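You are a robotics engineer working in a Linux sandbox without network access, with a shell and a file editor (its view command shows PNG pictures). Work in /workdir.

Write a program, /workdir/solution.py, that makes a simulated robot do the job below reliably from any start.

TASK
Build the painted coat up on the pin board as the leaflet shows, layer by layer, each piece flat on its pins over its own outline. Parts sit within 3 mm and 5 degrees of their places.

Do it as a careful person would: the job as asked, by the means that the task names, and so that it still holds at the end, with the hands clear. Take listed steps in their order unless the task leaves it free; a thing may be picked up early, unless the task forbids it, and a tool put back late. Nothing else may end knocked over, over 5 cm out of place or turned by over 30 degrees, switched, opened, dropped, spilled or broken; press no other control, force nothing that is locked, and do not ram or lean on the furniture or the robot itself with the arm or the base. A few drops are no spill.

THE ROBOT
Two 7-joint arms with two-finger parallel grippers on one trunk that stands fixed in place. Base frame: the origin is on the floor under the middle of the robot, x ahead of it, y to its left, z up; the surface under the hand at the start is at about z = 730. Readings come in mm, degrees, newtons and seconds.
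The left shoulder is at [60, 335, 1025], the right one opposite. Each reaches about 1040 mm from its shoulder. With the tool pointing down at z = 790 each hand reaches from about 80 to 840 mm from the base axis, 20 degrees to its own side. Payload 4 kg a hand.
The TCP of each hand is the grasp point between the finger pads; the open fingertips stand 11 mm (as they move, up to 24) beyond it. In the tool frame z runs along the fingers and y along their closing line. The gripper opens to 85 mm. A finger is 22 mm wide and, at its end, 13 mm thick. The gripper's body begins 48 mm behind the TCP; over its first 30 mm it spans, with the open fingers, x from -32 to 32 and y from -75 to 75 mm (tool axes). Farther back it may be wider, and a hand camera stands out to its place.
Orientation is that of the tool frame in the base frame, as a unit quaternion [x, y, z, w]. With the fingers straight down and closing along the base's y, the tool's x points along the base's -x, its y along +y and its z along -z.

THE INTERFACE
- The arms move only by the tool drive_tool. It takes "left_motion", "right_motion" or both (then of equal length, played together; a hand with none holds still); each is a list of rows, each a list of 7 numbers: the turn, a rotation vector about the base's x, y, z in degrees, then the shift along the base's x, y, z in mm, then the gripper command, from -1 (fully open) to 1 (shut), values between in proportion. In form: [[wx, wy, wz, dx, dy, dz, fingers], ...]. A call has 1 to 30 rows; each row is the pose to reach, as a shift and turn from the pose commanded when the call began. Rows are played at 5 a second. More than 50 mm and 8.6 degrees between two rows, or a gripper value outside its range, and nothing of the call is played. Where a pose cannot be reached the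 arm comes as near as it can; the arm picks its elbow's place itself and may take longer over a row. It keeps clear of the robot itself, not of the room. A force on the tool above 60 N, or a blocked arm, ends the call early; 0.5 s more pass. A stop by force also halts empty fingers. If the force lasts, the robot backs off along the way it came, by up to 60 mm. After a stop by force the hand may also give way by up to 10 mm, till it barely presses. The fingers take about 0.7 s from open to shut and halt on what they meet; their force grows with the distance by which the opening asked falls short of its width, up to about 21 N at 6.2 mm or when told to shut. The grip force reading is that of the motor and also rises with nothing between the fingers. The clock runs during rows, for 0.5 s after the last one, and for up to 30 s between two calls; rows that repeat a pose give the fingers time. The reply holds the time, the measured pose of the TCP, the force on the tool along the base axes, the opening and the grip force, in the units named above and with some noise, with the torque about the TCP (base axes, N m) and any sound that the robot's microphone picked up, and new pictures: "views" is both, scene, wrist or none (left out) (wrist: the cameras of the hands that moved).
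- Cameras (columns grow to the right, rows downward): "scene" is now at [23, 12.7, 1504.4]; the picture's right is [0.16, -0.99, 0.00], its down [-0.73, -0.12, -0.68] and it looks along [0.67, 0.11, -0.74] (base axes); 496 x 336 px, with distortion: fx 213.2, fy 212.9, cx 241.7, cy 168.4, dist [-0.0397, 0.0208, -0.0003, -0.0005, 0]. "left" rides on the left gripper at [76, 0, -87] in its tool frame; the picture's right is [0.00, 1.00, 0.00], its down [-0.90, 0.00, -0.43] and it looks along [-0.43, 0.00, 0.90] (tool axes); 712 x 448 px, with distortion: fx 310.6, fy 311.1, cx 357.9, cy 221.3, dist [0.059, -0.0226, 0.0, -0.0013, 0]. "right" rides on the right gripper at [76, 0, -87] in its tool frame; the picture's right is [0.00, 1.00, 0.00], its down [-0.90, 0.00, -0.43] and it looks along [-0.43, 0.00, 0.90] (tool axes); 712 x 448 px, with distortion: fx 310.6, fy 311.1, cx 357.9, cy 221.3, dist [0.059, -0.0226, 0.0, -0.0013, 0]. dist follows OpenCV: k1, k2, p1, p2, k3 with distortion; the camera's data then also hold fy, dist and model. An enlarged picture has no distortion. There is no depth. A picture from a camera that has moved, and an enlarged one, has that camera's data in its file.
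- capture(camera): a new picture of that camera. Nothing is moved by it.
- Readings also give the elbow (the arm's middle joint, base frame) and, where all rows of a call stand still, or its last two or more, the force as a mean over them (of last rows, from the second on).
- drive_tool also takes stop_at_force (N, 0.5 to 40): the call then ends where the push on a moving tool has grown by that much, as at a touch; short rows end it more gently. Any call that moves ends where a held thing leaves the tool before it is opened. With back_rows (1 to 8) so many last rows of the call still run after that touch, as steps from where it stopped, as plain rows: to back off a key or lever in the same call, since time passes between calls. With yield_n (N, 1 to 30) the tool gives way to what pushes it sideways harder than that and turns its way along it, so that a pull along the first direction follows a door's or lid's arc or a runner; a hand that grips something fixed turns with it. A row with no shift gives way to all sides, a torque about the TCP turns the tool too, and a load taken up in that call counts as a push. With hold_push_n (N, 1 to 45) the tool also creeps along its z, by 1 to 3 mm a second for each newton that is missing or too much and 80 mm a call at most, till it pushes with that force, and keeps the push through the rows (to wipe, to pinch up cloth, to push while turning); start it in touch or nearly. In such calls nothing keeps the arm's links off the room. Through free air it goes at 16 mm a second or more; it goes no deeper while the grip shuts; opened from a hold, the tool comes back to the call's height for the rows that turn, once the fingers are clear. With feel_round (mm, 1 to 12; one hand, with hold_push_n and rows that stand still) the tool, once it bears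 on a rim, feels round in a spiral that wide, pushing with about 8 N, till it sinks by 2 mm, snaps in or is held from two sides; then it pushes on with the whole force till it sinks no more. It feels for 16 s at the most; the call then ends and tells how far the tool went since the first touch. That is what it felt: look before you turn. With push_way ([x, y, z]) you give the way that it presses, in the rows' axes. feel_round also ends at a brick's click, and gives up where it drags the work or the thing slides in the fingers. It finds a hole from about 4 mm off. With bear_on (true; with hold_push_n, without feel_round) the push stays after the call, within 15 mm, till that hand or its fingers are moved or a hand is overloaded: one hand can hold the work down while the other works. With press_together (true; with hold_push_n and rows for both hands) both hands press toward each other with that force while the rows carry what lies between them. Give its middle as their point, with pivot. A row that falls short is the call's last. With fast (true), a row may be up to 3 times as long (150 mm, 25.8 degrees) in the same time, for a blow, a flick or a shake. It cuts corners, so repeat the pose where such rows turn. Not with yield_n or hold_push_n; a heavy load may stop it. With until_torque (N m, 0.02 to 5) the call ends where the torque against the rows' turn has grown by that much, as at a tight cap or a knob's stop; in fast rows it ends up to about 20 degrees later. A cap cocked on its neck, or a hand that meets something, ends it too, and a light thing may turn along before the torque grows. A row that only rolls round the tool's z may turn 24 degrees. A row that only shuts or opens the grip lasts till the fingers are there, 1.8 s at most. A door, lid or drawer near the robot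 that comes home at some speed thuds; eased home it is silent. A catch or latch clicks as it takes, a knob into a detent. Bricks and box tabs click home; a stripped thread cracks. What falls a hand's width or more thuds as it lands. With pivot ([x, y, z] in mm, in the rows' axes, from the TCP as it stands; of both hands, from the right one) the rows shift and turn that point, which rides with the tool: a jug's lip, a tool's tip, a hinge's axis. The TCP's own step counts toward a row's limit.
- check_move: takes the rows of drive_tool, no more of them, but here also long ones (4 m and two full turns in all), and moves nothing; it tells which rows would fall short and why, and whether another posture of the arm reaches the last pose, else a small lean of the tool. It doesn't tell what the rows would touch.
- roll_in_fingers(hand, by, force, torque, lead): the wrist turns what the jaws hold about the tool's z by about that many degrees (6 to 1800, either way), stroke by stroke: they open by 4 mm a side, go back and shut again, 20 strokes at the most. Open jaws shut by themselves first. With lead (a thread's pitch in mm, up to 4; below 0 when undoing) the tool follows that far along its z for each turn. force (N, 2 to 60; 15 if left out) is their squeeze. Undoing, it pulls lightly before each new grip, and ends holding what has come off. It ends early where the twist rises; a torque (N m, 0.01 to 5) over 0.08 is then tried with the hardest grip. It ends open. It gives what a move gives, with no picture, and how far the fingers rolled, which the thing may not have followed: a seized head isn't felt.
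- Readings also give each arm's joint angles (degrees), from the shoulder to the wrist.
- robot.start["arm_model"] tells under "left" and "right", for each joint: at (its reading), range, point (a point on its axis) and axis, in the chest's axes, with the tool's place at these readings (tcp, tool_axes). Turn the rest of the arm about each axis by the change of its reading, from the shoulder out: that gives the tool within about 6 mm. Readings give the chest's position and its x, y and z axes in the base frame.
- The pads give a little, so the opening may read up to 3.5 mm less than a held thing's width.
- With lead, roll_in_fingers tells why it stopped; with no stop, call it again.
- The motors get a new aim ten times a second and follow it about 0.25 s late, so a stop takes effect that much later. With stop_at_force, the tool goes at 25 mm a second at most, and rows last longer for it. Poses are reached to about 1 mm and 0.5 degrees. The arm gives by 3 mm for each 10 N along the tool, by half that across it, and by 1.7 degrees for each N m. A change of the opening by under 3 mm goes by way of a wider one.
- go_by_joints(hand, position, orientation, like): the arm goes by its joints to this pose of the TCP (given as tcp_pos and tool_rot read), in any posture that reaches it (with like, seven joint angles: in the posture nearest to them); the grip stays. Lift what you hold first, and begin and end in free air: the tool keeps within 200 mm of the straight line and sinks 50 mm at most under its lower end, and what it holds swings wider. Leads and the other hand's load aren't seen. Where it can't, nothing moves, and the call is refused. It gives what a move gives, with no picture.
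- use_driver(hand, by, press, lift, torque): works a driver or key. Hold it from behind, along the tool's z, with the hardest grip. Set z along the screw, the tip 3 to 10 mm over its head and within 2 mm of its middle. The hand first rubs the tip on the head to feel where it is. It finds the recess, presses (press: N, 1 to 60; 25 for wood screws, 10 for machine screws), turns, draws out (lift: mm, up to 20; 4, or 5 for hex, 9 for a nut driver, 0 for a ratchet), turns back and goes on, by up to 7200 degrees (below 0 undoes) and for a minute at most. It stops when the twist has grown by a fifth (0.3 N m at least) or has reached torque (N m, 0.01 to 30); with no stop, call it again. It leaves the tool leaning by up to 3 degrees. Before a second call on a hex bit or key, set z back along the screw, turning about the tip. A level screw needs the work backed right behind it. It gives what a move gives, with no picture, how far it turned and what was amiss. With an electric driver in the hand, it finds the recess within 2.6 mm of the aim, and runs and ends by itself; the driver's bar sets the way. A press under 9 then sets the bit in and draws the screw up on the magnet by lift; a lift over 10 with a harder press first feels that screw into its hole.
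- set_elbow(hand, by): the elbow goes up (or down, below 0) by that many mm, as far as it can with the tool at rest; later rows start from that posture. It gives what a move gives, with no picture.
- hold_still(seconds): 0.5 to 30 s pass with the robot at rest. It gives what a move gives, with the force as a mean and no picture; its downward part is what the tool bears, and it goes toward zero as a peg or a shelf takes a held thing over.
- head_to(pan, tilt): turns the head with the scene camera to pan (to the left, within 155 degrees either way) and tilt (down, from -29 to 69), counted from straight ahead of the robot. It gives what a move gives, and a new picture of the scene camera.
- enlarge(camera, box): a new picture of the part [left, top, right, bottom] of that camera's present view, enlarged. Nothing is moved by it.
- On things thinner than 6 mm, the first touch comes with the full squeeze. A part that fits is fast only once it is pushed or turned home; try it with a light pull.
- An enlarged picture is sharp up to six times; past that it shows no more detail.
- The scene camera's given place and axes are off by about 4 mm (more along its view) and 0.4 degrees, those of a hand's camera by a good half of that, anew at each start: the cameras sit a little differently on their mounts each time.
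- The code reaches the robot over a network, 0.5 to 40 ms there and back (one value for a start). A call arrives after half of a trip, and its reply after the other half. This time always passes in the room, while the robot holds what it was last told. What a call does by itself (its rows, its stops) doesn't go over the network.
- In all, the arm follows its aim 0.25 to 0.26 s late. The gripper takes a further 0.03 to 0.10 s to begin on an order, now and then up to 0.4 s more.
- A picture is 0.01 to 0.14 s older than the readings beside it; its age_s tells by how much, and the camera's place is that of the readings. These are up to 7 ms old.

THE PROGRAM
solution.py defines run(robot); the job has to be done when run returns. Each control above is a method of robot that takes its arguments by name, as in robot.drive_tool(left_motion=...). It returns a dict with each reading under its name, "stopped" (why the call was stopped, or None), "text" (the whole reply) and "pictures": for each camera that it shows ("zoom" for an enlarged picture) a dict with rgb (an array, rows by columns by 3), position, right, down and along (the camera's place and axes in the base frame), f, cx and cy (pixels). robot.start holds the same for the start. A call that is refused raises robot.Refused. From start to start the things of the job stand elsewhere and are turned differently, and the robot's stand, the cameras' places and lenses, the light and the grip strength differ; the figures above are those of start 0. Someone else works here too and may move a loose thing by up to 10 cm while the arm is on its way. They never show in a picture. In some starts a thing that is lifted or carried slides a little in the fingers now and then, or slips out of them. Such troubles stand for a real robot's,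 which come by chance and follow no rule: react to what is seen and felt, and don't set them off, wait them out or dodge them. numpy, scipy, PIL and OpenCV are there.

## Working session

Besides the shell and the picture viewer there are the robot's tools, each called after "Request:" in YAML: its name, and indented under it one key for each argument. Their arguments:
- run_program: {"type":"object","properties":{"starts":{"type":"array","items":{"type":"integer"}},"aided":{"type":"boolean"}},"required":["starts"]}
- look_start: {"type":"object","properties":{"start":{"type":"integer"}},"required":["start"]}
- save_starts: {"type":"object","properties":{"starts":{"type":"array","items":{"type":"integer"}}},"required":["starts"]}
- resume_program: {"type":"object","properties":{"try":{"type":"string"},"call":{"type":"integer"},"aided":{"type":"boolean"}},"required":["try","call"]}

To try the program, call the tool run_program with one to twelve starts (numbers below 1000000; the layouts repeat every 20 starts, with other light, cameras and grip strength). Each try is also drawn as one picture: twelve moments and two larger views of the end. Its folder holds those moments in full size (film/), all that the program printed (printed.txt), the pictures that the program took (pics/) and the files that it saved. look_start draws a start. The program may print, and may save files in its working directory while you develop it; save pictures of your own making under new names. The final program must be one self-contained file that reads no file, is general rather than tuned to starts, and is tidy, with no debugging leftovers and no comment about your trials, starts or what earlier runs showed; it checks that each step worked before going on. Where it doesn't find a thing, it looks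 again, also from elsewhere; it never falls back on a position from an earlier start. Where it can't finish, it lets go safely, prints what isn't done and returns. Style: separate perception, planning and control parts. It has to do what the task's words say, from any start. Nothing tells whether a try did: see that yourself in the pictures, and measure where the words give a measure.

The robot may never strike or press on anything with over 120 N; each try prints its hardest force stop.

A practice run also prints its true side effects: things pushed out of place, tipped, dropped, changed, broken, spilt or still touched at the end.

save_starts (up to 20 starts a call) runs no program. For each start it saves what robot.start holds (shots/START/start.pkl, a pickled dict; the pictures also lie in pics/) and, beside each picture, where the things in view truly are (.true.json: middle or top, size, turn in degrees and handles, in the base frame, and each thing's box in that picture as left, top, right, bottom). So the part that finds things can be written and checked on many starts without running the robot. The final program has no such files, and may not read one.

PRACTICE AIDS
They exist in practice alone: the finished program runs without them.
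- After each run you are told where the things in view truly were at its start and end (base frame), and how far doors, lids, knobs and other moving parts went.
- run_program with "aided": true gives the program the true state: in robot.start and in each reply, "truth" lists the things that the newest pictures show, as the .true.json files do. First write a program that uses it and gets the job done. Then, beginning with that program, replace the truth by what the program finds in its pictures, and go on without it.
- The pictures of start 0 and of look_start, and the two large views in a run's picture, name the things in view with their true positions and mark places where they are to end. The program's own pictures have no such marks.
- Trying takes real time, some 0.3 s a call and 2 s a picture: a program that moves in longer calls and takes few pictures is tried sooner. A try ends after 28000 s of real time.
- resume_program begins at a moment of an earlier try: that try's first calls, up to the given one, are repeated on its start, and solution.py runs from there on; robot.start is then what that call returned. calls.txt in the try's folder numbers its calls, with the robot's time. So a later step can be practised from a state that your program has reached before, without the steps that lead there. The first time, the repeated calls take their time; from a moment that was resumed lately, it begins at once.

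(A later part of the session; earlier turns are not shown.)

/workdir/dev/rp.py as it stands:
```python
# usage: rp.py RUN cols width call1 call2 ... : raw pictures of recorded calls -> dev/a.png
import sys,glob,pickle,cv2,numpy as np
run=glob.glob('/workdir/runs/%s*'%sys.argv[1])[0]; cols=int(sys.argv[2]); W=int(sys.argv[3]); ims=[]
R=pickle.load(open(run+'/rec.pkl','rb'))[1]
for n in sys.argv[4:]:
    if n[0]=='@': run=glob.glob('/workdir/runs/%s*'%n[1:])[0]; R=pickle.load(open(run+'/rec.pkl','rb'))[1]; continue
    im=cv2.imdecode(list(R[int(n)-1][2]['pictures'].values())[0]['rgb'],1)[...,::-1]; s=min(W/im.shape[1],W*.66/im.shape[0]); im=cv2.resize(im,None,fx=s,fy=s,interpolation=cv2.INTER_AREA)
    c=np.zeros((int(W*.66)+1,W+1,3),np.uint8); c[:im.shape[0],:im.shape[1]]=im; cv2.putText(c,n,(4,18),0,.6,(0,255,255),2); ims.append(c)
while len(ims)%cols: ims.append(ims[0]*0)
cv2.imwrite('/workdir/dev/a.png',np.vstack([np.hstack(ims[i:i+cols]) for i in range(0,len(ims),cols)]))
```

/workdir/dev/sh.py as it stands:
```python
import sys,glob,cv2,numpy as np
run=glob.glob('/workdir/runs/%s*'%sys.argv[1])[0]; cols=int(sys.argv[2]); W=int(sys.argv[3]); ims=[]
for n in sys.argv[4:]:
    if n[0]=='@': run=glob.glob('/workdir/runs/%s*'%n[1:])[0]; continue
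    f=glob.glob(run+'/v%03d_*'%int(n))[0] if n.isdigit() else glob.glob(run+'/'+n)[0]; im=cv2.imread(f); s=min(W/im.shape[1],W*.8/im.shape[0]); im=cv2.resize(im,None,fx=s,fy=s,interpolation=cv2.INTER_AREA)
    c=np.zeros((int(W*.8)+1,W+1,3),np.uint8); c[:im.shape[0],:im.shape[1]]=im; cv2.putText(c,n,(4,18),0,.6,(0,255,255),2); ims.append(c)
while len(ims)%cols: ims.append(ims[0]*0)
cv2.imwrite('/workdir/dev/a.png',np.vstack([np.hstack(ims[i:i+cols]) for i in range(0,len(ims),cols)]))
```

Request:
run_program:
  starts: [37,23,20,22,24,25]
  aided: true

```text
start 37: the program ran to its end; ended at 1060 s after 493 calls; force stops 0; side effects: none; picture: runs/023_start37/film.png
truly, at the start (base frame, mm): left olive sleeve middle [402.0, 338.0, 741.0], turned -39.0 degrees; right olive sleeve middle [370.0, 207.0, 742.0], turned -90.0 degrees; olive underlayer middle [370.0, 121.0, 742.0], turned -90.0 degrees; chestnut checked skirt panel middle [429.0, -160.0, 742.0], turned -76.0 degrees; brown checked skirt panel middle [330.0, -232.0, 742.0], turned -90.0 degrees; chestnut bodice middle [419.0, -350.0, 742.0], turned 106.0 degrees; violet collar middle [437.0, -249.0, 742.0], turned 21.0 degrees; cream belt ties middle [242.0, -341.0, 742.0], turned 158.0 degrees; cream belt middle [499.0, -383.0, 737.0], turned 9.0 degrees; pin board middle [380.0, -20.0, 763.0], turned -90.0 degrees; coat work mat middle [390.0, -20.0, 734.0], turned -90.0 degrees; coat leaflet middle [706.0, -105.0, 863.0], turned -97.0 degrees
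truly, at the end (base frame, mm): left olive sleeve middle [401.0, 22.0, 754.0], turned -90.0 degrees; right olive sleeve middle [401.0, -64.0, 754.0], turned -90.0 degrees; olive underlayer middle [383.0, -18.0, 763.0], turned -90.0 degrees; chestnut checked skirt panel middle [429.0, -160.0, 742.0], turned -76.0 degrees; brown checked skirt panel middle [330.0, -232.0, 742.0], turned -90.0 degrees; chestnut bodice middle [421.0, -18.0, 772.0], turned -90.0 degrees; violet collar middle [609.0, 22.0, 739.0], turned 10.0 degrees; cream belt ties middle [242.0, -341.0, 742.0], turned 158.0 degrees; cream belt middle [500.0, -384.0, 737.0], turned 9.0 degrees; pan tray leaflet middle [756.0, 690.0, 1123.0], turned 90.0 degrees
left sleeve: dropped for a test
right sleeve: dropped for a test
underlayer: dropped for a test
bodice: dropped for a test
collar: the fingers missed it
collar: dropped for a test
collar: a finger met something beside it
collar: it was not where it had been seen
collar: it was not where it had been seen
collar: it was not where it had been seen
collar: a finger met something beside it
collar: it was not where it had been seen
collar: a finger met something beside it
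collar: it was not where it had been seen
collar: it was not where it had been seen
collar: it was not where it had been seen
collar: it was not where it had been seen
collar: it was not where it had been seen
Not done: collar, chestnut skirt panel, brown skirt panel, belt, belt ties
calls 493 pictures 198 cpu 205 t [1060.4]

start 23: the program ran to its end; ended at 1448 s after 744 calls; force stops 0; side effects: none; picture: runs/023_start23/film.png
truly, at the start (base frame, mm): left olive sleeve middle [549.0, 335.0, 742.0], turned 35.0 degrees; right olive sleeve middle [570.0, 207.0, 742.0], turned -90.0 degrees; olive underlayer middle [639.0, 136.0, 742.0], turned 89.0 degrees; chestnut checked skirt panel middle [530.0, -155.0, 742.0], turned -90.0 degrees; brown checked skirt panel middle [461.0, -336.0, 742.0], turned -14.0 degrees; chestnut bodice middle [689.0, -349.0, 742.0], turned 162.0 degrees; violet collar middle [703.0, -265.0, 742.0], turned -19.0 degrees; cream belt ties middle [557.0, -391.0, 740.0], turned 14.0 degrees; cream belt middle [739.0, -141.0, 742.0], turned 102.0 degrees; pin board middle [580.0, -20.0, 763.0], turned -90.0 degrees; coat work mat middle [590.0, -20.0, 734.0], turned -90.0 degrees
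truly, at the end (base frame, mm): left olive sleeve middle [602.0, 23.0, 754.0], turned -90.0 degrees; right olive sleeve middle [602.0, -64.0, 754.0], turned -90.0 degrees; olive underlayer middle [584.0, -18.0, 763.0], turned -90.0 degrees; chestnut checked skirt panel middle [547.0, 4.0, 772.0], turned -90.0 degrees; brown checked skirt panel middle [547.0, -41.0, 772.0], turned -89.0 degrees; chestnut bodice middle [621.0, -19.0, 772.0], turned -90.0 degrees; violet collar middle [668.0, -28.0, 772.0], turned -90.0 degrees; cream belt ties middle [554.0, -7.0, 781.0], turned -91.0 degrees; cream belt middle [606.0, -20.0, 781.0], turned -90.0 degrees
left sleeve: dropped for a test
right sleeve: dropped for a test
underlayer: dropped for a test
bodice: dropped for a test
collar: dropped for a test
chestnut skirt panel: dropped for a test
brown skirt panel: dropped for a test
belt: dropped for a test
belt: it was not where it had been seen
belt: the fingers missed it
belt: it was not where it had been seen
belt: the fingers missed it
belt: the fingers missed it
belt: it was not where it had been seen
belt: it was not where it had been seen
belt: the fingers missed it
belt: it was not where it had been seen
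belt ties: dropped for a test
The coat is built.
calls 744 pictures 270 cpu 249 t [1448.4]

start 20: the program ran to its end; ended at 987 s after 542 calls; force stops 0; side effects: none; picture: runs/023_start20/film.png
truly, at the start (base frame, mm): left olive sleeve middle [457.0, 379.0, 742.0], turned -45.0 degrees; right olive sleeve middle [520.0, 257.0, 742.0], turned -90.0 degrees; olive underlayer middle [520.0, 171.0, 742.0], turned -90.0 degrees; chestnut checked skirt panel middle [525.0, -90.0, 742.0], turned -91.0 degrees; brown checked skirt panel middle [624.0, -335.0, 741.0], turned 160.0 degrees; chestnut bodice middle [435.0, -359.0, 734.0], turned 162.0 degrees; violet collar middle [383.0, 17.0, 742.0], turned 77.0 degrees; cream belt ties middle [647.0, -103.0, 742.0], turned -40.0 degrees; cream belt middle [693.0, -181.0, 742.0], turned -86.0 degrees; pin board middle [530.0, 30.0, 763.0], turned -90.0 degrees; coat work mat middle [540.0, 30.0, 734.0], turned -90.0 degrees
truly, at the end (base frame, mm): left olive sleeve middle [552.0, 73.0, 754.0], turned -90.0 degrees; right olive sleeve middle [551.0, -13.0, 754.0], turned -90.0 degrees; olive underlayer middle [534.0, 32.0, 763.0], turned -90.0 degrees; chestnut checked skirt panel middle [497.0, 54.0, 772.0], turned -90.0 degrees; brown checked skirt panel middle [497.0, 9.0, 772.0], turned -90.0 degrees; chestnut bodice middle [571.0, 32.0, 772.0], turned -91.0 degrees; violet collar middle [618.0, 23.0, 772.0], turned -90.0 degrees; cream belt ties middle [504.0, 44.0, 781.0], turned -91.0 degrees; cream belt middle [555.0, 31.0, 781.0], turned -89.0 degrees
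left sleeve: dropped for a test
right sleeve: dropped for a test
underlayer: a finger met something beside it
underlayer: dropped for a test
bodice: dropped for a test
collar: dropped for a test
chestnut skirt panel: dropped for a test
brown skirt panel: dropped for a test
belt: dropped for a test
belt ties: dropped for a test
The coat is built.
calls 542 pictures 202 cpu 151 t [987.2]

start 22: the program ran to its end; ended at 1089 s after 586 calls; force stops 0; side effects: none; picture: runs/023_start22/film.png
truly, at the start (base frame, mm): left olive sleeve middle [413.0, 327.0, 742.0], turned -70.0 degrees; right olive sleeve middle [481.0, 470.0, 738.0], turned 67.0 degrees; olive underlayer middle [429.0, 218.0, 742.0], turned 81.0 degrees; chestnut checked skirt panel middle [484.0, -215.0, 742.0], turned -86.0 degrees; brown checked skirt panel middle [430.0, -132.0, 742.0], turned -90.0 degrees; chestnut bodice middle [624.0, -130.0, 742.0], turned -80.0 degrees; violet collar middle [342.0, -264.0, 742.0], turned 167.0 degrees; cream belt ties middle [425.0, -344.0, 734.0], turned -5.0 degrees; cream belt middle [508.0, -309.0, 734.0], turned -174.0 degrees; pin board middle [480.0, 80.0, 763.0], turned -90.0 degrees; coat work mat middle [490.0, 80.0, 734.0], turned -90.0 degrees; coat leaflet middle [795.0, 54.0, 863.0], turned -88.0 degrees
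truly, at the end (base frame, mm): left olive sleeve middle [502.0, 123.0, 754.0], turned -90.0 degrees; right olive sleeve middle [502.0, 36.0, 754.0], turned -90.0 degrees; olive underlayer middle [484.0, 82.0, 763.0], turned -90.0 degrees; chestnut checked skirt panel middle [447.0, 104.0, 772.0], turned -90.0 degrees; brown checked skirt panel middle [447.0, 59.0, 772.0], turned -90.0 degrees; chestnut bodice middle [521.0, 81.0, 772.0], turned -90.0 degrees; violet collar middle [568.0, 73.0, 772.0], turned -90.0 degrees; cream belt ties middle [454.0, 93.0, 781.0], turned -90.0 degrees; cream belt middle [505.0, 80.0, 781.0], turned -89.0 degrees
left sleeve: dropped for a test
right sleeve: dropped for a test
underlayer: dropped for a test
underlayer: it slipped out of the fingers
bodice: dropped for a test
collar: dropped for a test
chestnut skirt panel: dropped for a test
brown skirt panel: dropped for a test
brown skirt panel: it slipped out of the fingers
brown skirt panel: it slipped out of the fingers
belt: dropped for a test
belt ties: dropped for a test
The coat is built.
calls 586 pictures 208 cpu 161 t [1088.8]

start 24: the program ran to its end; ended at 1291 s after 674 calls; force stops 0; side effects: none; picture: runs/023_start24/film.png
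truly, at the start (base frame, mm): left olive sleeve middle [431.0, 219.0, 742.0], turned 39.0 degrees; right olive sleeve middle [420.0, 107.0, 742.0], turned -90.0 degrees; olive underlayer middle [420.0, 21.0, 742.0], turned -90.0 degrees; chestnut checked skirt panel middle [380.0, -255.0, 742.0], turned -90.0 degrees; brown checked skirt panel middle [380.0, -332.0, 742.0], turned -90.0 degrees; chestnut bodice middle [472.0, -499.0, 739.0], turned 93.0 degrees; violet collar middle [436.0, -416.0, 742.0], turned -171.0 degrees; cream belt ties middle [544.0, -266.0, 742.0], turned 146.0 degrees; cream belt middle [597.0, -406.0, 742.0], turned 121.0 degrees; pin board middle [430.0, -120.0, 763.0], turned -90.0 degrees; coat work mat middle [440.0, -120.0, 734.0], turned -90.0 degrees; coat leaflet middle [760.0, -129.0, 863.0], turned -92.0 degrees
truly, at the end (base frame, mm): left olive sleeve middle [453.0, -79.0, 754.0], turned -91.0 degrees; right olive sleeve middle [452.0, -165.0, 754.0], turned -90.0 degrees; olive underlayer middle [435.0, -120.0, 763.0], turned -90.0 degrees; chestnut checked skirt panel middle [398.0, -97.0, 772.0], turned -90.0 degrees; brown checked skirt panel middle [398.0, -142.0, 772.0], turned -90.0 degrees; chestnut bodice middle [472.0, -120.0, 772.0], turned -90.0 degrees; violet collar middle [519.0, -129.0, 772.0], turned -90.0 degrees; cream belt ties middle [405.0, -108.0, 781.0], turned -90.0 degrees; cream belt middle [456.0, -122.0, 781.0], turned -90.0 degrees; pan tray leaflet middle [806.0, 590.0, 1123.0], turned 90.0 degrees
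left sleeve: dropped for a test
right sleeve: dropped for a test
underlayer: dropped for a test
bodice: dropped for a test
collar: dropped for a test
collar: the fingers missed it
chestnut skirt panel: dropped for a test
brown skirt panel: dropped for a test
belt: dropped for a test
belt ties: dropped for a test
The coat is built.
calls 674 pictures 238 cpu 257 t [1291.3]

start 25: the program ran to its end; ended at 1098 s after 594 calls; force stops 0; side effects: none; picture: runs/023_start25/film.png
truly, at the start (base frame, mm): left olive sleeve middle [367.0, 399.0, 741.0], turned 23.0 degrees; right olive sleeve middle [523.0, 285.0, 742.0], turned 56.0 degrees; olive underlayer middle [420.0, 171.0, 742.0], turned -90.0 degrees; chestnut checked skirt panel middle [401.0, -86.0, 742.0], turned -91.0 degrees; brown checked skirt panel middle [291.0, -326.0, 742.0], turned -174.0 degrees; chestnut bodice middle [525.0, -230.0, 742.0], turned -90.0 degrees; violet collar middle [471.0, -216.0, 742.0], turned -103.0 degrees; cream belt ties middle [436.0, -301.0, 742.0], turned 80.0 degrees; cream belt middle [616.0, -266.0, 741.0], turned -41.0 degrees; pin board middle [430.0, 30.0, 763.0], turned -90.0 degrees; coat leaflet middle [759.0, 71.0, 863.0], turned -88.0 degrees; coat work mat middle [440.0, 30.0, 734.0], turned -90.0 degrees
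truly, at the end (base frame, mm): left olive sleeve middle [453.0, 73.0, 754.0], turned -89.0 degrees; right olive sleeve middle [452.0, -14.0, 754.0], turned -90.0 degrees; olive underlayer middle [435.0, 32.0, 763.0], turned -90.0 degrees; chestnut checked skirt panel middle [397.0, 54.0, 772.0], turned -90.0 degrees; brown checked skirt panel middle [397.0, 9.0, 772.0], turned -90.0 degrees; chestnut bodice middle [472.0, 32.0, 772.0], turned -90.0 degrees; violet collar middle [519.0, 23.0, 772.0], turned -90.0 degrees; cream belt ties middle [405.0, 43.0, 781.0], turned -90.0 degrees; cream belt middle [457.0, 30.0, 781.0], turned -90.0 degrees
left sleeve: dropped for a test
left sleeve: it slipped out of the fingers
right sleeve: dropped for a test
underlayer: dropped for a test
bodice: dropped for a test
collar: dropped for a test
chestnut skirt panel: dropped for a test
brown skirt panel: it slipped out of the fingers
brown skirt panel: dropped for a test
belt: it slipped out of the fingers
belt: dropped for a test
belt ties: dropped for a test
The coat is built.
calls 594 pictures 210 cpu 194 t [1097.7]
```

```bash
cd /workdir && sed -n '/===== collar 0/,$p' runs/023_start37/log.txt | grep -v -E "steadied|sink|marks|hue|look_over|survey" | cut -c1-170 | head -100
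```

```text
[248] ===== collar 0
[252]    measure #54 collar q 0.98 seen 1.00 [ 435.45 -247.65  745.9 ] tilt 0.0 [ 435.45 -247.65  745.9 ]
[252] grasp right 28.25 5.0 2.15 [385.44  13.23 762.64 280.83  -0.    -0.  ] [512.22  36.88 792.64 145.99   0.     0.  ]
[254]    measure #55 collar q 0.98 seen 1.00 [ 436.03 -247.54  745.9 ] tilt 0.0 [ 436.03 -247.54  745.9 ]
[256]    settle [-0.21  0.05 -1.06  0.03  0.25  0.02] 1
[257]    at grasp [ 0.09 -0.45  0.84  0.12  0.19  0.02] 38.1
[258]    gripped 28.25 18.1
[259] TROUBLE collar the fingers missed it 
[259] ===== collar 1
[264]    measure #56 collar q 0.98 seen 1.00 [ 494.16 -239.46  745.89] tilt 0.0 [ 494.16 -239.46  745.89]
[264] grasp right 28.25 5.0 3.22 [444.76  12.27 762.63  94.44   0.     0.  ] [510.56  37.01 792.64 325.86  -0.    -0.  ]
[266]    measure #57 collar q 0.98 seen 1.00 [ 493.95 -239.13  745.9 ] tilt 0.0 [ 493.95 -239.13  745.9 ]
[269]    settle [-0.6   0.07 -0.06  0.26 -0.04  0.04] 2
[270]    at grasp [ 1.9   0.07 -0.06 -0.29 -0.21  0.04] 37.9
[271]    gripped 28.25 27.9
[272]    in_hand #58 collar q 0.89 seen 0.69 [ 491.85 -239.27  745.89] tilt 0.0 [-2.1  -0.15 -0.   -0.01 -0.   -0.84] 27.9 
[277] DROPPED collar 15.81
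[277] TROUBLE collar dropped for a test 
[277] ===== collar 2
[286] scan [389.96 -19.61 736.9 ] 0 []
[286] scan [389.96 -19.61 736.9 ] 1 []
[286] scan [389.96 -19.61 736.9 ] 2 []
[288] scan [390.18 160.39 736.88] 0 []
[288] scan [390.18 160.39 736.88] 1 []
[288] scan [390.18 160.39 736.88] 2 [(0.26, array([289.,  19., 746.]))]
[289]    measure #59 collar EDGE q 0.50 seen 1.00 [291.91  14.27 746.77] tilt 37.9 [305.92  36.57 771.38]
[292] scan [ 389.74 -199.61  736.92] 0 []
[292] scan [ 389.74 -199.61  736.92] 1 [(0.33, array([ 479., -376.,  746.]))]
[293]    measure #60 collar BACK q 0.49 seen 0.57 [ 484.13 -373.5   746.41] tilt 21.7 [ 484.13 -373.5   746.41]
[293] scan [ 389.74 -199.61  736.92] 2 [(0.34, array([ 482., -380.,  746.]))]
[294]    measure #61 collar EDGE q 0.97 seen 0.50 [ 485.33 -379.69  746.09] tilt 38.7 [ 478.42 -365.66  759.38]
[297] scan [390.4  340.39 736.86] 0 []
[297] scan [390.4  340.39 736.86] 1 []
[297] scan [390.4  340.39 736.86] 2 []
[300] scan [ 389.52 -379.61  736.94] 0 []
[300] scan [ 389.52 -379.61  736.94] 1 [(0.31, array([ 486., -383.,  746.]))]
[301]    measure #62 collar BACK q 0.33 seen 1.00 [ 486.38 -385.9   746.29] tilt 29.4 [ 486.38 -385.9   746.29]
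[301] scan [ 389.52 -379.61  736.94] 2 [(0.35, array([ 486., -383.,  746.])), (0.25, array([ 480., -385.,  746.]))]
[302]    measure #63 collar EDGE q 0.80 seen 1.00 [ 492.59 -379.34  747.61] tilt 29.7 [ 491.05 -378.26  751.38]
[305]    measure #64 collar EDGE q 0.85 seen 1.00 [ 490.49 -379.5   751.72] tilt 22.7 [ 490.48 -379.59  751.38]
[307]    side #65 collar EDGE q 1.00 seen 1.00 [ 490.48 -379.59  751.38] tilt 0.0 1.0 [np.float64(0.004655341207981129)]
[310]    side #66 collar EDGE q 1.00 seen 1.00 [ 490.48 -379.59  751.38] tilt 0.0 -1.0 [np.float64(0.004655341207981129), np.float64(0.001053673634305554)]
[311] grasp left 28.23 2.0 7.72 [824.32 -58.65 758.46 157.25 -17.4  -41.5 ] [554.46 -40.83 782.99  40.7  -29.34  34.12]
[314]    measure #67 collar EDGE q 0.87 seen 1.00 [ 490.24 -382.89  751.52] tilt 3.9 [ 490.24 -382.9   751.38]
[315]    settle [-0.34  0.05 -0.76 -0.07  0.14  0.03] 0
[316] stopped stopped in row 17 (left hand): the force on the tool changed by as much as was asked; the  [0.4, -0.4, 0.4] [ 488.64 -373.13  767.5 ]
[316] TROUBLE collar a finger met something beside it 
[316] ===== collar 3
[322]    measure #68 collar EDGE q 0.87 seen 1.00 [ 493.13 -385.84  750.87] tilt 2.2 [ 493.26 -385.86  751.38]
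[324]    side #69 collar EDGE q 1.00 seen 1.00 [ 493.26 -385.86  751.38] tilt 0.0 1.0 [np.float64(0.02134880810976028)]
[327]    side #70 collar EDGE q 1.00 seen 1.00 [ 493.26 -385.86  751.38] tilt 0.0 -1.0 [np.float64(0.02134880810976028), np.float64(0.046968586705625065)]
[327] grasp right 28.23 5.0 3.22 [439.34  -8.12 755.46 106.64  43.11  12.89] [520.62  36.2  779.99 143.67  26.66  36.25]
[329]    measure #71 collar EDGE q 0.63 seen 1.00 [ 490.   -392.61  745.95] tilt 37.3 [ 491.13 -399.57  751.38]
[329] TROUBLE collar it was not where it had been seen 
[329] ===== collar 4
[333]    measure #72 collar EDGE q 0.50 seen 1.00 [ 492.72 -398.85  751.5 ] tilt 45.5 [ 492.73 -398.81  751.38]
[335] scan [ 491.13 -399.57  751.38] 0 []
[335] scan [ 491.13 -399.57  751.38] 1 [(0.33, array([ 507., -387.,  746.]))]
[336]    measure #73 collar BACK q 0.39 seen 1.00 [ 507.47 -383.82  746.37] tilt 45.3 [ 507.47 -383.82  746.37]
[336] scan [ 491.13 -399.57  751.38] 2 [(0.34, array([ 490., -388.,  746.])), (0.29, array([ 508., -385.,  746.]))]
[337]    measure #74 collar EDGE q 0.87 seen 1.00 [ 493.29 -389.14  745.96] tilt 26.1 [ 492.97 -390.81  751.38]
[340]    measure #75 collar EDGE q 0.89 seen 1.00 [ 497.46 -390.44  755.66] tilt 28.4 [ 497.73 -389.25  751.37]
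[343]    side #76 collar EDGE q 1.00 seen 1.00 [ 497.73 -389.25  751.37] tilt 0.0 1.0 [np.float64(0.0027159755676984913)]
[346]    side #77 collar EDGE q 1.00 seen 1.00 [ 497.73 -389.25  751.37] tilt 0.0 -1.0 [np.float64(0.0027159755676984913), np.float64(0.020983269810676657)]
[346] grasp right 28.23 5.0 3.78 [443.07  -7.9  757.06 287.6   23.83   7.56] [516.94  36.5  781.59 323.37  14.92  20.06]
[349]    measure #78 collar EDGE q 0.49 seen 1.00 [ 496.38 -387.35  751.49] tilt 20.9 [ 496.38 -387.36  751.37]
[349] TROUBLE collar it was not where it had been seen 
[349] ===== collar 5
[353]    measure #79 collar EDGE q 0.49 seen 1.00 [ 494.88 -386.58  751.41] tilt 15.8 [ 494.88 -386.59  751.37]
[355] scan [ 497.73 -389.25  751.37] 0 []
[355] scan [ 497.73 -389.25  751.37] 1 [(0.32, array([ 491., -382.,  746.]))]
[356]    measure #80 collar BACK q 0.41 seen 1.00 [ 490.55 -383.52  746.47] tilt 42.4 [ 490.55 -383.52  746.47]
[356] scan [ 497.73 -389.25  751.37] 2 [(0.41, array([ 492., -384.,  746.])), (0.38, array([ 507., -382.,  746.]))]
[357]    measure #81 collar EDGE q 0.87 seen 1.00 [ 490.94 -384.4   745.9 ] tilt 6.1 [ 491.3  -383.06  751.37]
[360]    measure #82 collar EDGE q 0.87 seen 1.00 [ 491.3  -382.7   751.19] tilt 7.9 [ 491.31 -382.65  751.37]
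[362]    side #83 collar EDGE q 1.00 seen 1.00 [ 491.31 -382.65  751.37] tilt 0.0 1.0 [np.float64(0.0293494808673858)]
[365]    side #84 collar EDGE q 1.00 seen 1.00 [ 491.31 -382.65  751.37] tilt 0.0 -1.0 [np.float64(0.0293494808673858), np.float64(0.004549814611673336)]
[365] grasp right 28.46 5.0 5.57 [432.05  -5.2  758.14 282.11 -34.22  -7.34] [518.27  36.36 782.66 142.01  21.54  27.58]
[368]    measure #85 collar EDGE q 0.80 seen 1.00 [ 492.95 -376.4   748.87] tilt 30.1 [ 491.59 -365.9   759.37]
[368] TROUBLE collar it was not where it had been seen 
[368] ===== collar 6
[372]    measure #86 collar EDGE q 0.13 seen 1.00 [ 494.34 -365.35  759.33] tilt 31.3 [ 494.35 -365.35  759.37]
[374] scan [ 491.59 -365.9   759.37] 0 []
[374] scan [ 491.59 -365.9   759.37] 1 [(0.3, array([ 492., -384.,  746.]))]
[375]    measure #87 collar BACK q 0.40 seen 1.00 [ 491.29 -384.57  745.33] tilt 54.6 [ 491.29 -384.57  745.33]
[375] scan [ 491.59 -365.9   759.37] 2 [(0.45, array([ 492., -386.,  746.])), (0.39, array([ 509., -383.,  746.])), (0.3, array([331., -99., 746.])), (0.25, array([385., 
[376]    measure #88 collar EDGE q 0.87 seen 1.00 [ 491.31 -385.49  746.06] tilt 0.8 [ 492.73 -385.21  751.37]
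[379]    measure #89 collar EDGE q 0.87 seen 1.00 [ 493.15 -385.92  751.2 ] tilt 2.7 [ 493.2  -385.92  751.37]
[381]    side #90 collar EDGE q 1.00 seen 1.00 [ 493.2  -385.92  751.37] tilt 0.0 1.0 [np.float64(0.02404221042990682)]
[384]    side #91 collar EDGE q 1.00 seen 1.00 [ 493.2  -385.92  751.37] tilt 0.0 -1.0 [np.float64(0.02404221042990682), np.float64(0.04706258814781905)]
[384] grasp right 28.23 5.0 5.1 [439.67  -8.31 754.18 286.65  49.82  14.9 ] [521.78  36.11 778.7  323.76  30.74  41.94]
[387]    measure #92 collar EDGE q 0.86 seen 1.00 [ 491.44 -386.75  751.34] tilt 5.9 [ 491.44 -386.76  751.37]
[392]    settle [-0.03 -0.08 -0.44 -0.46  0.28  0.44] 4
[393] stopped stopped in row 14 (right hand): the force on the tool changed by as much as was asked; the [-0.4, -0.8, 1.3] [ 494.1 -399.9  766. ]
[393] TROUBLE collar a finger met something beside it 
[393] ===== collar 7
[398]    measure #93 collar EDGE q 0.87 seen 1.00 [ 493.29 -390.25  751.14] tilt 22.3 [ 493.28 -390.31  751.37]
[400]    side #94 collar EDGE q 1.00 seen 1.00 [ 493.28 -390.31  751.37] tilt 0.0 1.0 [np.float64(0.01992625713348388)]
[403]    side #95 collar EDGE q 1.00 seen 1.00 [ 493.28 -390.31  751.37] tilt 0.0 -1.0 [np.float64(0.01992625713348388), np.float64(0.00330180287361145)]
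[403] grasp right 28.23 5.0 5.22 [440.12  -8.69 755.46 107.76  42.85  13.73] [520.62  36.2  779.99 143.67  26.66  36.25]
```

```bash
cd /workdir/dev && python rp.py 023_start37 3 520 281 282 286 288 305 307 && cp a.png b.png && python sh.py 023_start37 4 390 64 65 66 67 && python -c "
import cv2,numpy as np
a=cv2.imread('b.png');b=cv2.imread('a.png');w=min(a.shape[1],b.shape[1]);cv2.imwrite('a.png',np.vstack([a[:,:w],b[:,:w]]))"; cd ..; sed -n '/DROPPED belt [0-9]/,/===== belt ties 0/p' runs/023_start23/log.txt | grep -v -E "steadied|sink|marks|hue|look_over|survey|scan|side" | cut -c1-150 | head -70
```

```text
[453] DROPPED belt 94.16
[453] TROUBLE belt dropped for a test 
[453] ===== belt 1
[463]    measure #101 belt q 0.67 seen 1.00 [ 565.15 -387.62  746.49] tilt 54.1 [ 565.15 -387.62  746.49]
[464]    measure #102 belt ties q 0.98 seen 1.00 [ 554.46 -384.18  743.1 ] tilt 7.4 [ 554.46 -384.18  743.1 ]
[464] drag right [14.49  3.88  0.   -0.   -0.    0.  ]
[470] ===== belt 2
[474]    measure #103 belt q 0.16 seen 1.00 [ 579.86 -385.74  746.78] tilt 48.6 [ 579.86 -385.74  746.78]
[475]    measure #104 belt q 0.58 seen 1.00 [ 566.8  -388.9   745.24] tilt 50.9 [ 566.8  -388.9   745.24]
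[485]    measure #105 belt q 0.84 seen 1.00 [723.77 -71.94 745.83] tilt 0.0 [723.77 -71.94 745.83]
[488]    measure #106 belt BACK q 0.99 seen 0.63 [726.59 -73.68 742.31] tilt 1.9 [726.59 -73.68 742.31]
[489]    measure #107 belt BACK q 0.73 seen 0.62 [704.89 -60.76 771.16] tilt 17.1 [704.89 -60.76 771.16]
[490]    measure #108 belt EDGE q 0.79 seen 0.78 [697.18 -54.28 784.08] tilt 23.6 [720.99 -69.98 751.53]
[491]    measure #109 belt EDGE q 0.82 seen 0.94 [715.41 -70.06 748.35] tilt 55.5 [713.19 -68.55 751.53]
[494]    measure #110 belt EDGE q 0.70 seen 1.00 [720.38 -74.36 754.92] tilt 34.5 [721.54 -75.12 751.53]
[499] grasp left 9.0 5.0 9.52 [772.32 -31.59 765.43 155.52 -10.36 -22.75] [653.68 -33.57 798.75 303.65  20.81  13.85]
[502]    measure #113 belt EDGE q 0.84 seen 0.72 [720.3  -72.26 743.17] tilt 26.7 [720.96 -73.32 751.53]
[502] TROUBLE belt it was not where it had been seen 
[502] ===== belt 3
[508]    measure #114 belt EDGE q 0.75 seen 1.00 [721.62 -73.39 745.43] tilt 19.9 [722.03 -73.26 751.53]
[513] grasp left 9.0 5.0 9.65 [760.71 -31.11 765.43 156.29 -10.05 -22.89] [660.41 -34.43 798.75 304.52  20.6   14.17]
[515]    measure #117 belt EDGE q 0.76 seen 1.00 [721.36 -73.42 748.51] tilt 23.1 [721.5  -73.64 751.53]
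[518]    settle [-0.31  0.44  0.34  0.29 -0.03 -0.17] 2
[519]    at grasp [ 0.59  0.04  0.55 -0.21 -0.    0.34] 19.1
[520]    gripped 9.0 13.6
[521] TROUBLE belt the fingers missed it 
[521] ===== belt 4
[526]    measure #118 belt EDGE q 0.76 seen 1.00 [723.72 -72.04 743.96] tilt 18.7 [723.01 -74.64 751.53]
[530] grasp right 9.0 5.0 9.2 [708.73  22.23 764.81 289.53 -11.31  -4.01] [634.58  30.88 798.13 239.2  -10.31   6.14]
[532]    measure #121 belt EDGE q 0.83 seen 1.00 [719.16 -75.89 752.71] tilt 35.1 [719.69 -76.54 751.53]
[532] TROUBLE belt it was not where it had been seen 
[532] ===== belt 5
[536]    measure #122 belt EDGE q 0.72 seen 1.00 [722.82 -74.21 751.91] tilt 21.8 [722.95 -74.28 751.53]
[540] grasp right 9.0 5.0 9.22 [708.81  22.26 764.81 109.47 -11.31  -4.  ] [634.58  30.88 798.13  59.2  -10.31   6.14]
[542]    measure #125 belt EDGE q 0.74 seen 1.00 [722.89 -72.05 742.37] tilt 27.9 [724.41 -73.83 751.53]
[543]    settle [-0.37 -0.23  0.4  -0.2   0.1  -0.04] 0
[544]    at grasp [-0.17  0.27  0.11 -0.2   0.1  -0.04] 18.7
[545]    gripped 9.0 13.2
[546] TROUBLE belt the fingers missed it 
[546] ===== belt 6
[550]    measure #126 belt EDGE q 0.76 seen 1.00 [725.   -77.57 754.49] tilt 40.3 [724.79 -77.69 751.53]
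[555] grasp left 9.0 5.0 10.34 [789.13 -32.06 765.43 154.58 -10.73 -22.58] [646.03 -32.53 798.75 302.62  21.06  13.48]
[558]    measure #129 belt EDGE q 0.76 seen 1.00 [726.14 -79.64 752.64] tilt 53.5 [726.   -79.46 751.53]
[561]    settle [ 0.05 -0.04  0.24 -0.01  0.16 -0.23] 2
[562]    at grasp [ 0.45  0.86 -0.05 -0.01  0.16 -0.23] 18.8
[563]    gripped 9.0 13.1
[564] TROUBLE belt the fingers missed it 
[564] ===== belt 7
[570]    measure #130 belt EDGE q 0.65 seen 1.00 [725.05 -79.08 751.88] tilt 46.1 [725.08 -78.96 751.53]
[575] grasp right 46.75 3.5 9.21 [707.73  20.87 763.15 204.84  10.5  -22.69] [624.57  30.31 796.47 149.77 -12.59 -21.6 ]
[577]    measure #133 belt EDGE q 0.76 seen 1.00 [719.32 -73.77 748.21] tilt 17.2 [719.76 -73.54 751.53]
[577] TROUBLE belt it was not where it had been seen 
[577] ===== belt 8
[581]    measure #134 belt EDGE q 0.75 seen 1.00 [722.47 -70.34 745.71] tilt 22.7 [720.65 -69.31 751.53]
[586] grasp left 9.0 5.0 9.52 [770.01 -31.25 765.43 147.45 -13.45 -21.07] [647.11 -32.68 798.75 122.76 -21.02 -13.53]
[589]    measure #137 belt EDGE q 0.76 seen 1.00 [717.3  -70.42 755.99] tilt 34.8 [716.88 -69.83 751.53]
[589] TROUBLE belt it was not where it had been seen 
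[589] ===== belt 9
[595]    measure #138 belt EDGE q 0.76 seen 1.00 [719.66 -74.54 750.34] tilt 17.6 [719.72 -74.48 751.53]
[599] grasp right 9.0 5.0 10.72 [707.74  22.33 764.81  98.82 -11.86  -1.84] [624.47  29.28 798.13 240.8   10.47  -5.85]
[601]    measure #141 belt EDGE q 0.75 seen 1.00 [718.09 -72.35 754.14] tilt 28.2 [717.72 -71.73 751.53]
[602]    settle [-0.42 -0.13  1.5   0.17 -0.3  -0.02] 0
[603]    at grasp [ 0.08  0.67 -1.59  0.13  0.37 -0.08] 19.6
[604]    gripped 9.0 13.4
[605] TROUBLE belt the fingers missed it 
[605] ===== belt 10
[609]    measure #142 belt EDGE q 0.75 seen 1.00 [722.29 -72.25 743.42] tilt 17.5 [721.4  -75.01 751.53]
[613] grasp right 9.0 5.0 9.96 [708.56  22.03 765.43 286.31 -23.99  -7.02] [633.    30.64 798.75 239.45 -21.53  12.71]
[615]    measure #145 belt EDGE q 0.83 seen 1.00 [717.9  -76.69 752.85] tilt 31.9 [718.63 -77.66 751.53]
[615] TROUBLE belt it was not where it had been seen 
```

View /workdir/dev/a.png

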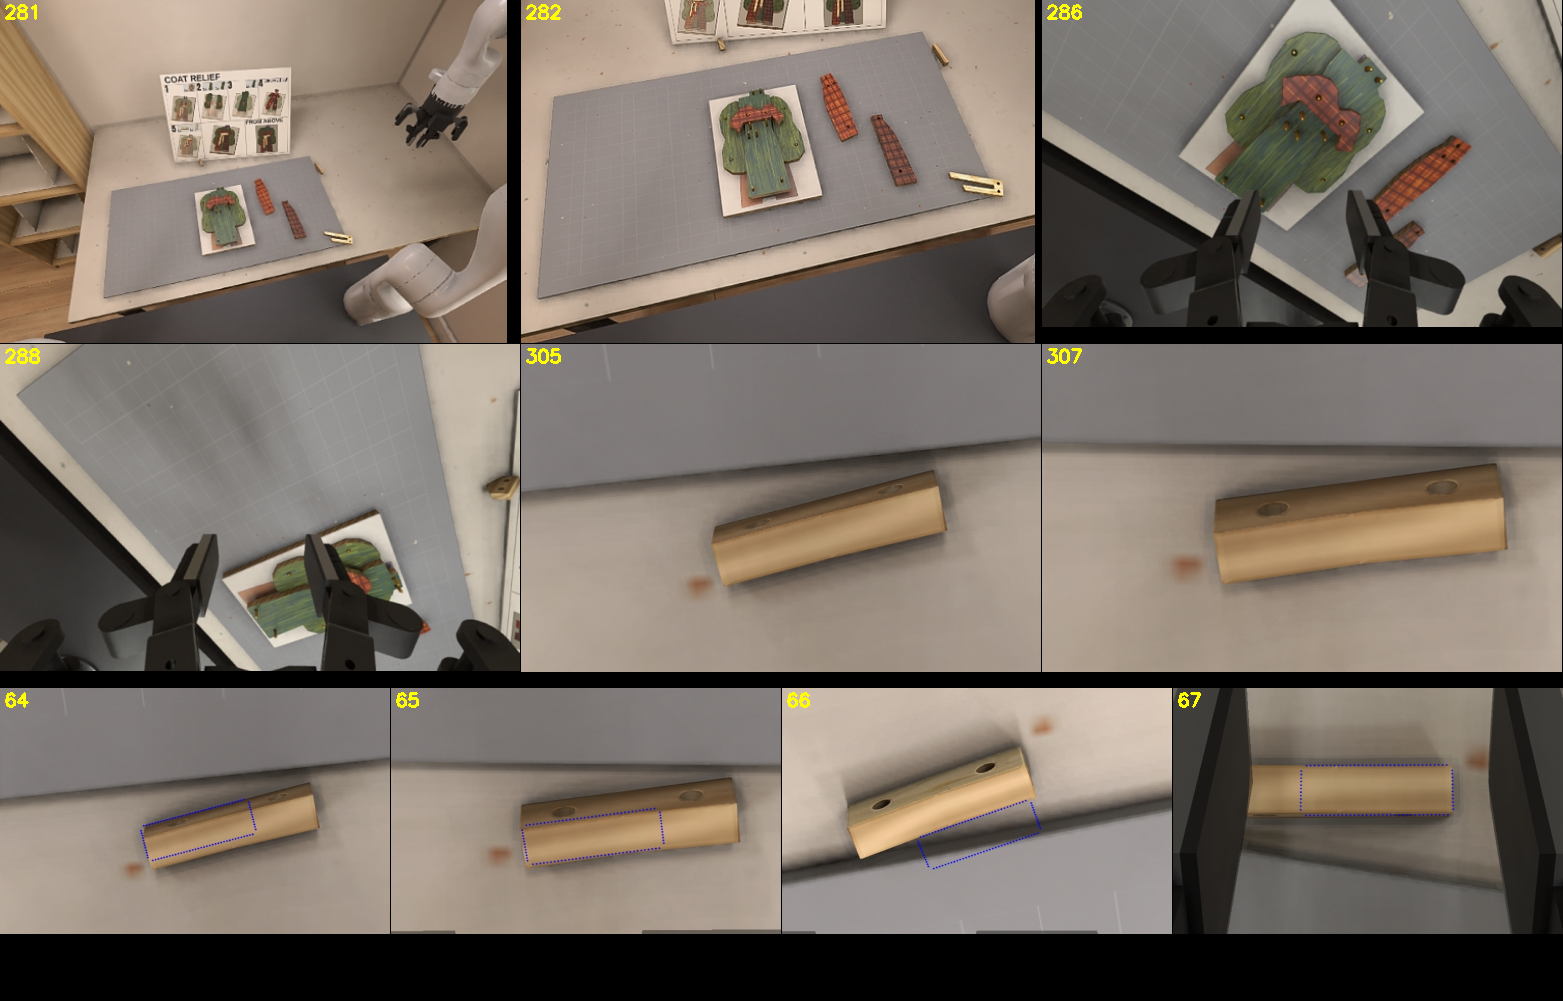

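```bash
cd /workdir && grep -H "EDGE" runs/020*/log.txt runs/023_start2[0245]/log.txt runs/021_start26/log.txt | grep -v side | awk '{ if ($7>0.55 || $8>0.55) print }' | cut -c6-150 | head -40; sed -n '/DROPPED collar/,/===== chestnut skirt panel 0/p' runs/023_start24/log.txt | grep -E "=====|grasp|gripped|lay_down|drag|measure.*q (0.[6-9]|1)" | cut -c1-170
```

```text
020_start21/log.txt:[267]    measure #59 collar EDGE q 0.60 seen 0.71 [331.28   0.42 781.48] tilt 19.6
020_start21/log.txt:[270]    measure #60 collar EDGE q 0.35 seen 1.00 [325.88   0.43 781.98] tilt 35.7
020_start21/log.txt:[276]    measure #63 collar EDGE q 0.17 seen 0.55 [329.68 403.01 746.14] tilt 51.3
020_start21/log.txt:[277]    measure #64 collar EDGE q 0.17 seen 0.42 [335.33 402.61 747.02] tilt 40.7
020_start21/log.txt:[291]    measure #69 collar EDGE q 0.67 seen 0.55 [400.69 414.15 746.69] tilt 45.0
020_start21/log.txt:[294]    measure #70 collar EDGE q 0.55 seen 1.00 [396.28 419.68 746.16] tilt 40.2
020_start21/log.txt:[336]    measure #77 collar EDGE q 0.93 seen 0.86 [ 466.63 -127.92  746.53] tilt 21.3
020_start21/log.txt:[337]    measure #78 collar EDGE q 0.88 seen 0.85 [ 481.81 -126.94  771.03] tilt 44.1
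020_start21/log.txt:[340]    measure #79 collar EDGE q 0.50 seen 1.00 [ 475.85 -123.13  778.65] tilt 65.0
020_start21/log.txt:[350]    measure #82 collar EDGE q 0.72 seen 0.50 [ 467.59 -134.5   747.15] tilt 44.2
020_start21/log.txt:[351]    measure #83 collar EDGE q 0.73 seen 0.43 [ 478.13 -109.94  783.07] tilt 47.7
020_start21/log.txt:[354]    measure #84 collar EDGE q 0.34 seen 1.00 [ 477.38 -112.65  783.52] tilt 40.0
020_start21/log.txt:[360]    measure #87 collar EDGE q 0.50 seen 0.71 [333.2   43.96 780.15] tilt 31.9
020_start21/log.txt:[366]    measure #90 collar EDGE q 0.65 seen 1.00 [ 467.53 -134.76  783.51] tilt 51.9
020_start21/log.txt:[369]    measure #91 collar EDGE q 0.58 seen 1.00 [ 463.16 -134.3   784.07] tilt 55.5
020_start21/log.txt:[379]    measure #95 collar EDGE q 0.55 seen 1.00 [ 475.06 -144.11  781.35] tilt 13.4
020_start21/log.txt:[390]    measure #98 collar EDGE q 0.72 seen 1.00 [ 466.01 -129.96  746.87] tilt 14.0
020_start21/log.txt:[391]    measure #99 collar EDGE q 0.44 seen 1.00 [ 475.63 -120.37  783.45] tilt 22.0
020_start21/log.txt:[414]    measure #107 collar EDGE q 0.58 seen 1.00 [ 468.08 -130.75  747.42] tilt 13.4
020_start21/log.txt:[415]    measure #108 collar EDGE q 0.46 seen 1.00 [ 460.72 -119.68  782.36] tilt 49.5
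020_start21/log.txt:[440]    measure #114 collar EDGE q 0.97 seen 1.00 [ 468.05 -126.49  750.  ] tilt 1.7
020_start21/log.txt:[443]    measure #115 collar EDGE q 0.57 seen 1.00 [ 467.52 -129.3   751.04] tilt 13.7
020_start21/log.txt:[462]    measure #120 collar EDGE q 0.77 seen 0.49 [ 467.77 -134.43  747.21] tilt 44.0
020_start21/log.txt:[463]    measure #121 collar EDGE q 0.46 seen 0.59 [ 482.55 -108.35  782.23] tilt 40.2
020_start21/log.txt:[469]    measure #124 collar EDGE q 0.48 seen 0.74 [332.72  44.29 779.97] tilt 32.0
020_start21/log.txt:[475]    measure #127 collar EDGE q 0.58 seen 1.00 [ 483.16 -134.55  782.93] tilt 19.9
020_start21/log.txt:[476]    measure #128 collar EDGE q 0.75 seen 1.00 [ 465.94 -124.64  745.52] tilt 12.6
020_start21/log.txt:[481]    measure #130 collar EDGE q 0.49 seen 0.71 [589.87 427.05 746.67] tilt 9.5
020_start37/log.txt:[283]    measure #59 collar EDGE q 0.41 seen 0.47 [281.17 409.79 746.1 ] tilt 45.4
020_start37/log.txt:[284]    measure #60 collar EDGE q 0.41 seen 0.48 [282.05 405.97 747.27] tilt 49.2
020_start37/log.txt:[289]    measure #62 collar EDGE q 0.79 seen 0.50 [ 441.34 -273.06  746.  ] tilt 58.7
020_start37/log.txt:[301]    measure #66 collar EDGE q 0.84 seen 1.00 [ 488.47 -386.17  746.73] tilt 12.6
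020_start37/log.txt:[302]    measure #67 collar EDGE q 0.86 seen 1.00 [ 503.64 -383.5   745.43] tilt 18.3
020_start37/log.txt:[363]    measure #77 collar EDGE q 0.96 seen 0.88 [308.72 172.48 745.85] tilt 21.2
020_start37/log.txt:[385]    measure #82 collar EDGE q 0.92 seen 1.00 [309.   173.94 745.73] tilt 12.4
020_start37/log.txt:[386]    measure #83 collar EDGE q 0.28 seen 1.00 [475.64 404.22 747.61] tilt 35.0
020_start37/log.txt:[395]    measure #86 collar EDGE q 0.83 seen 0.58 [489.53 458.27 746.31] tilt 20.2
020_start37/log.txt:[400]    measure #88 collar EDGE q 0.86 seen 1.00 [ 503.83 -383.64  745.15] tilt 18.2
020_start37/log.txt:[401]    measure #89 collar EDGE q 0.84 seen 1.00 [ 488.01 -386.5   747.04] tilt 13.6
020_start37/log.txt:[411]    measure #91 collar EDGE q 0.97 seen 1.00 [307.9  172.87 744.29] tilt 33.3
[321] ===== collar 1
[330]    measure #68 collar EDGE q 0.84 seen 0.58 [342.49 -76.68 746.56] tilt 16.9 [366.51 -95.27 789.73]
[336]    measure #72 collar EDGE q 0.83 seen 1.00 [242.81 -54.45 746.87] tilt 47.0 [247.85 -53.02 751.72]
[346]    measure #74 collar BACK q 0.84 seen 1.00 [ 464.74 -281.69  746.24] tilt 0.0 [ 464.74 -281.69  746.24]
[349]    measure #75 collar BACK q 0.97 seen 1.00 [ 464.62 -281.8   746.24] tilt 0.0 [ 464.62 -281.8   746.24]
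[350]    measure #76 brown skirt panel q 0.93 seen 1.00 [ 374.76 -330.58  746.22] tilt 0.0 [ 374.76 -330.58  746.22]
[351]    measure #77 chestnut skirt panel q 0.90 seen 1.00 [ 377.41 -256.21  746.23] tilt 0.0 [ 377.41 -256.21  746.23]
[351] grasp right 28.25 5.0 6.3 [420.94   6.22 763.8  146.03  25.15  37.32] [490.06  25.12 793.81 333.55 -20.04 -40.29]
[353]    measure #78 collar BACK q 0.97 seen 1.00 [ 463.75 -281.43  746.23] tilt 0.0 [ 463.75 -281.43  746.23]
[355]    at grasp [-0.15 -0.35 -0.1   0.03 -0.21  0.07] 37.8
[356]    gripped 28.25 18.0
[357] ===== collar 2
[364]    measure #80 collar BACK q 0.94 seen 0.90 [ 502.36 -350.92  746.23] tilt 0.0 [ 502.36 -350.92  746.23]
[367]    measure #81 collar BACK q 0.99 seen 1.00 [ 501.9  -350.98  746.24] tilt 0.0 [ 501.9  -350.98  746.24]
[367] grasp right 28.25 5.0 7.75 [441.05  -1.1  763.8  277.09 -44.66  -5.56] [510.91  23.93 793.81 153.25  20.25  40.18]
[369]    measure #82 collar BACK q 0.98 seen 1.00 [ 502.41 -352.09  746.26] tilt 0.0 [ 502.41 -352.09  746.26]
[372]    at grasp [ 0.29 -0.58 -0.18 -0.15 -0.09  0.01] 38.9
[373]    gripped 28.25 28.1
[374] lay_down [413.46   5.04 737.24] [486.99  44.36 764.22 135.84 -31.52 -32.34] slant 90.0 drop 5.71
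[379] ===== collar 3
[383]    measure #83 collar q 0.98 seen 1.00 [413.52   9.46 746.24] tilt 0.0 [413.52   9.46 746.24]
[383] grasp right 28.25 5.0 3.65 [492.7   44.64 764.74 287.1  -11.47  -3.53] [507.25  24.15 794.75 159.03   4.29  11.21]
[385]    measure #84 collar q 0.98 seen 1.00 [413.94   9.95 746.23] tilt 0.0 [413.94   9.95 746.23]
[392]    at grasp [ 0.9  -0.32 -0.06 -0.13 -0.11  0.41] 37.9
[393]    gripped 28.25 28.2
[420] ===== chestnut skirt panel 0
```

```bash
cd /workdir/dev && python sh.py 020_start37 4 380 77 82 91 @020_start21 77 114 115 128 @023_start23 106 110 117 @023_start24 68 72
```

```text
(no output)
```

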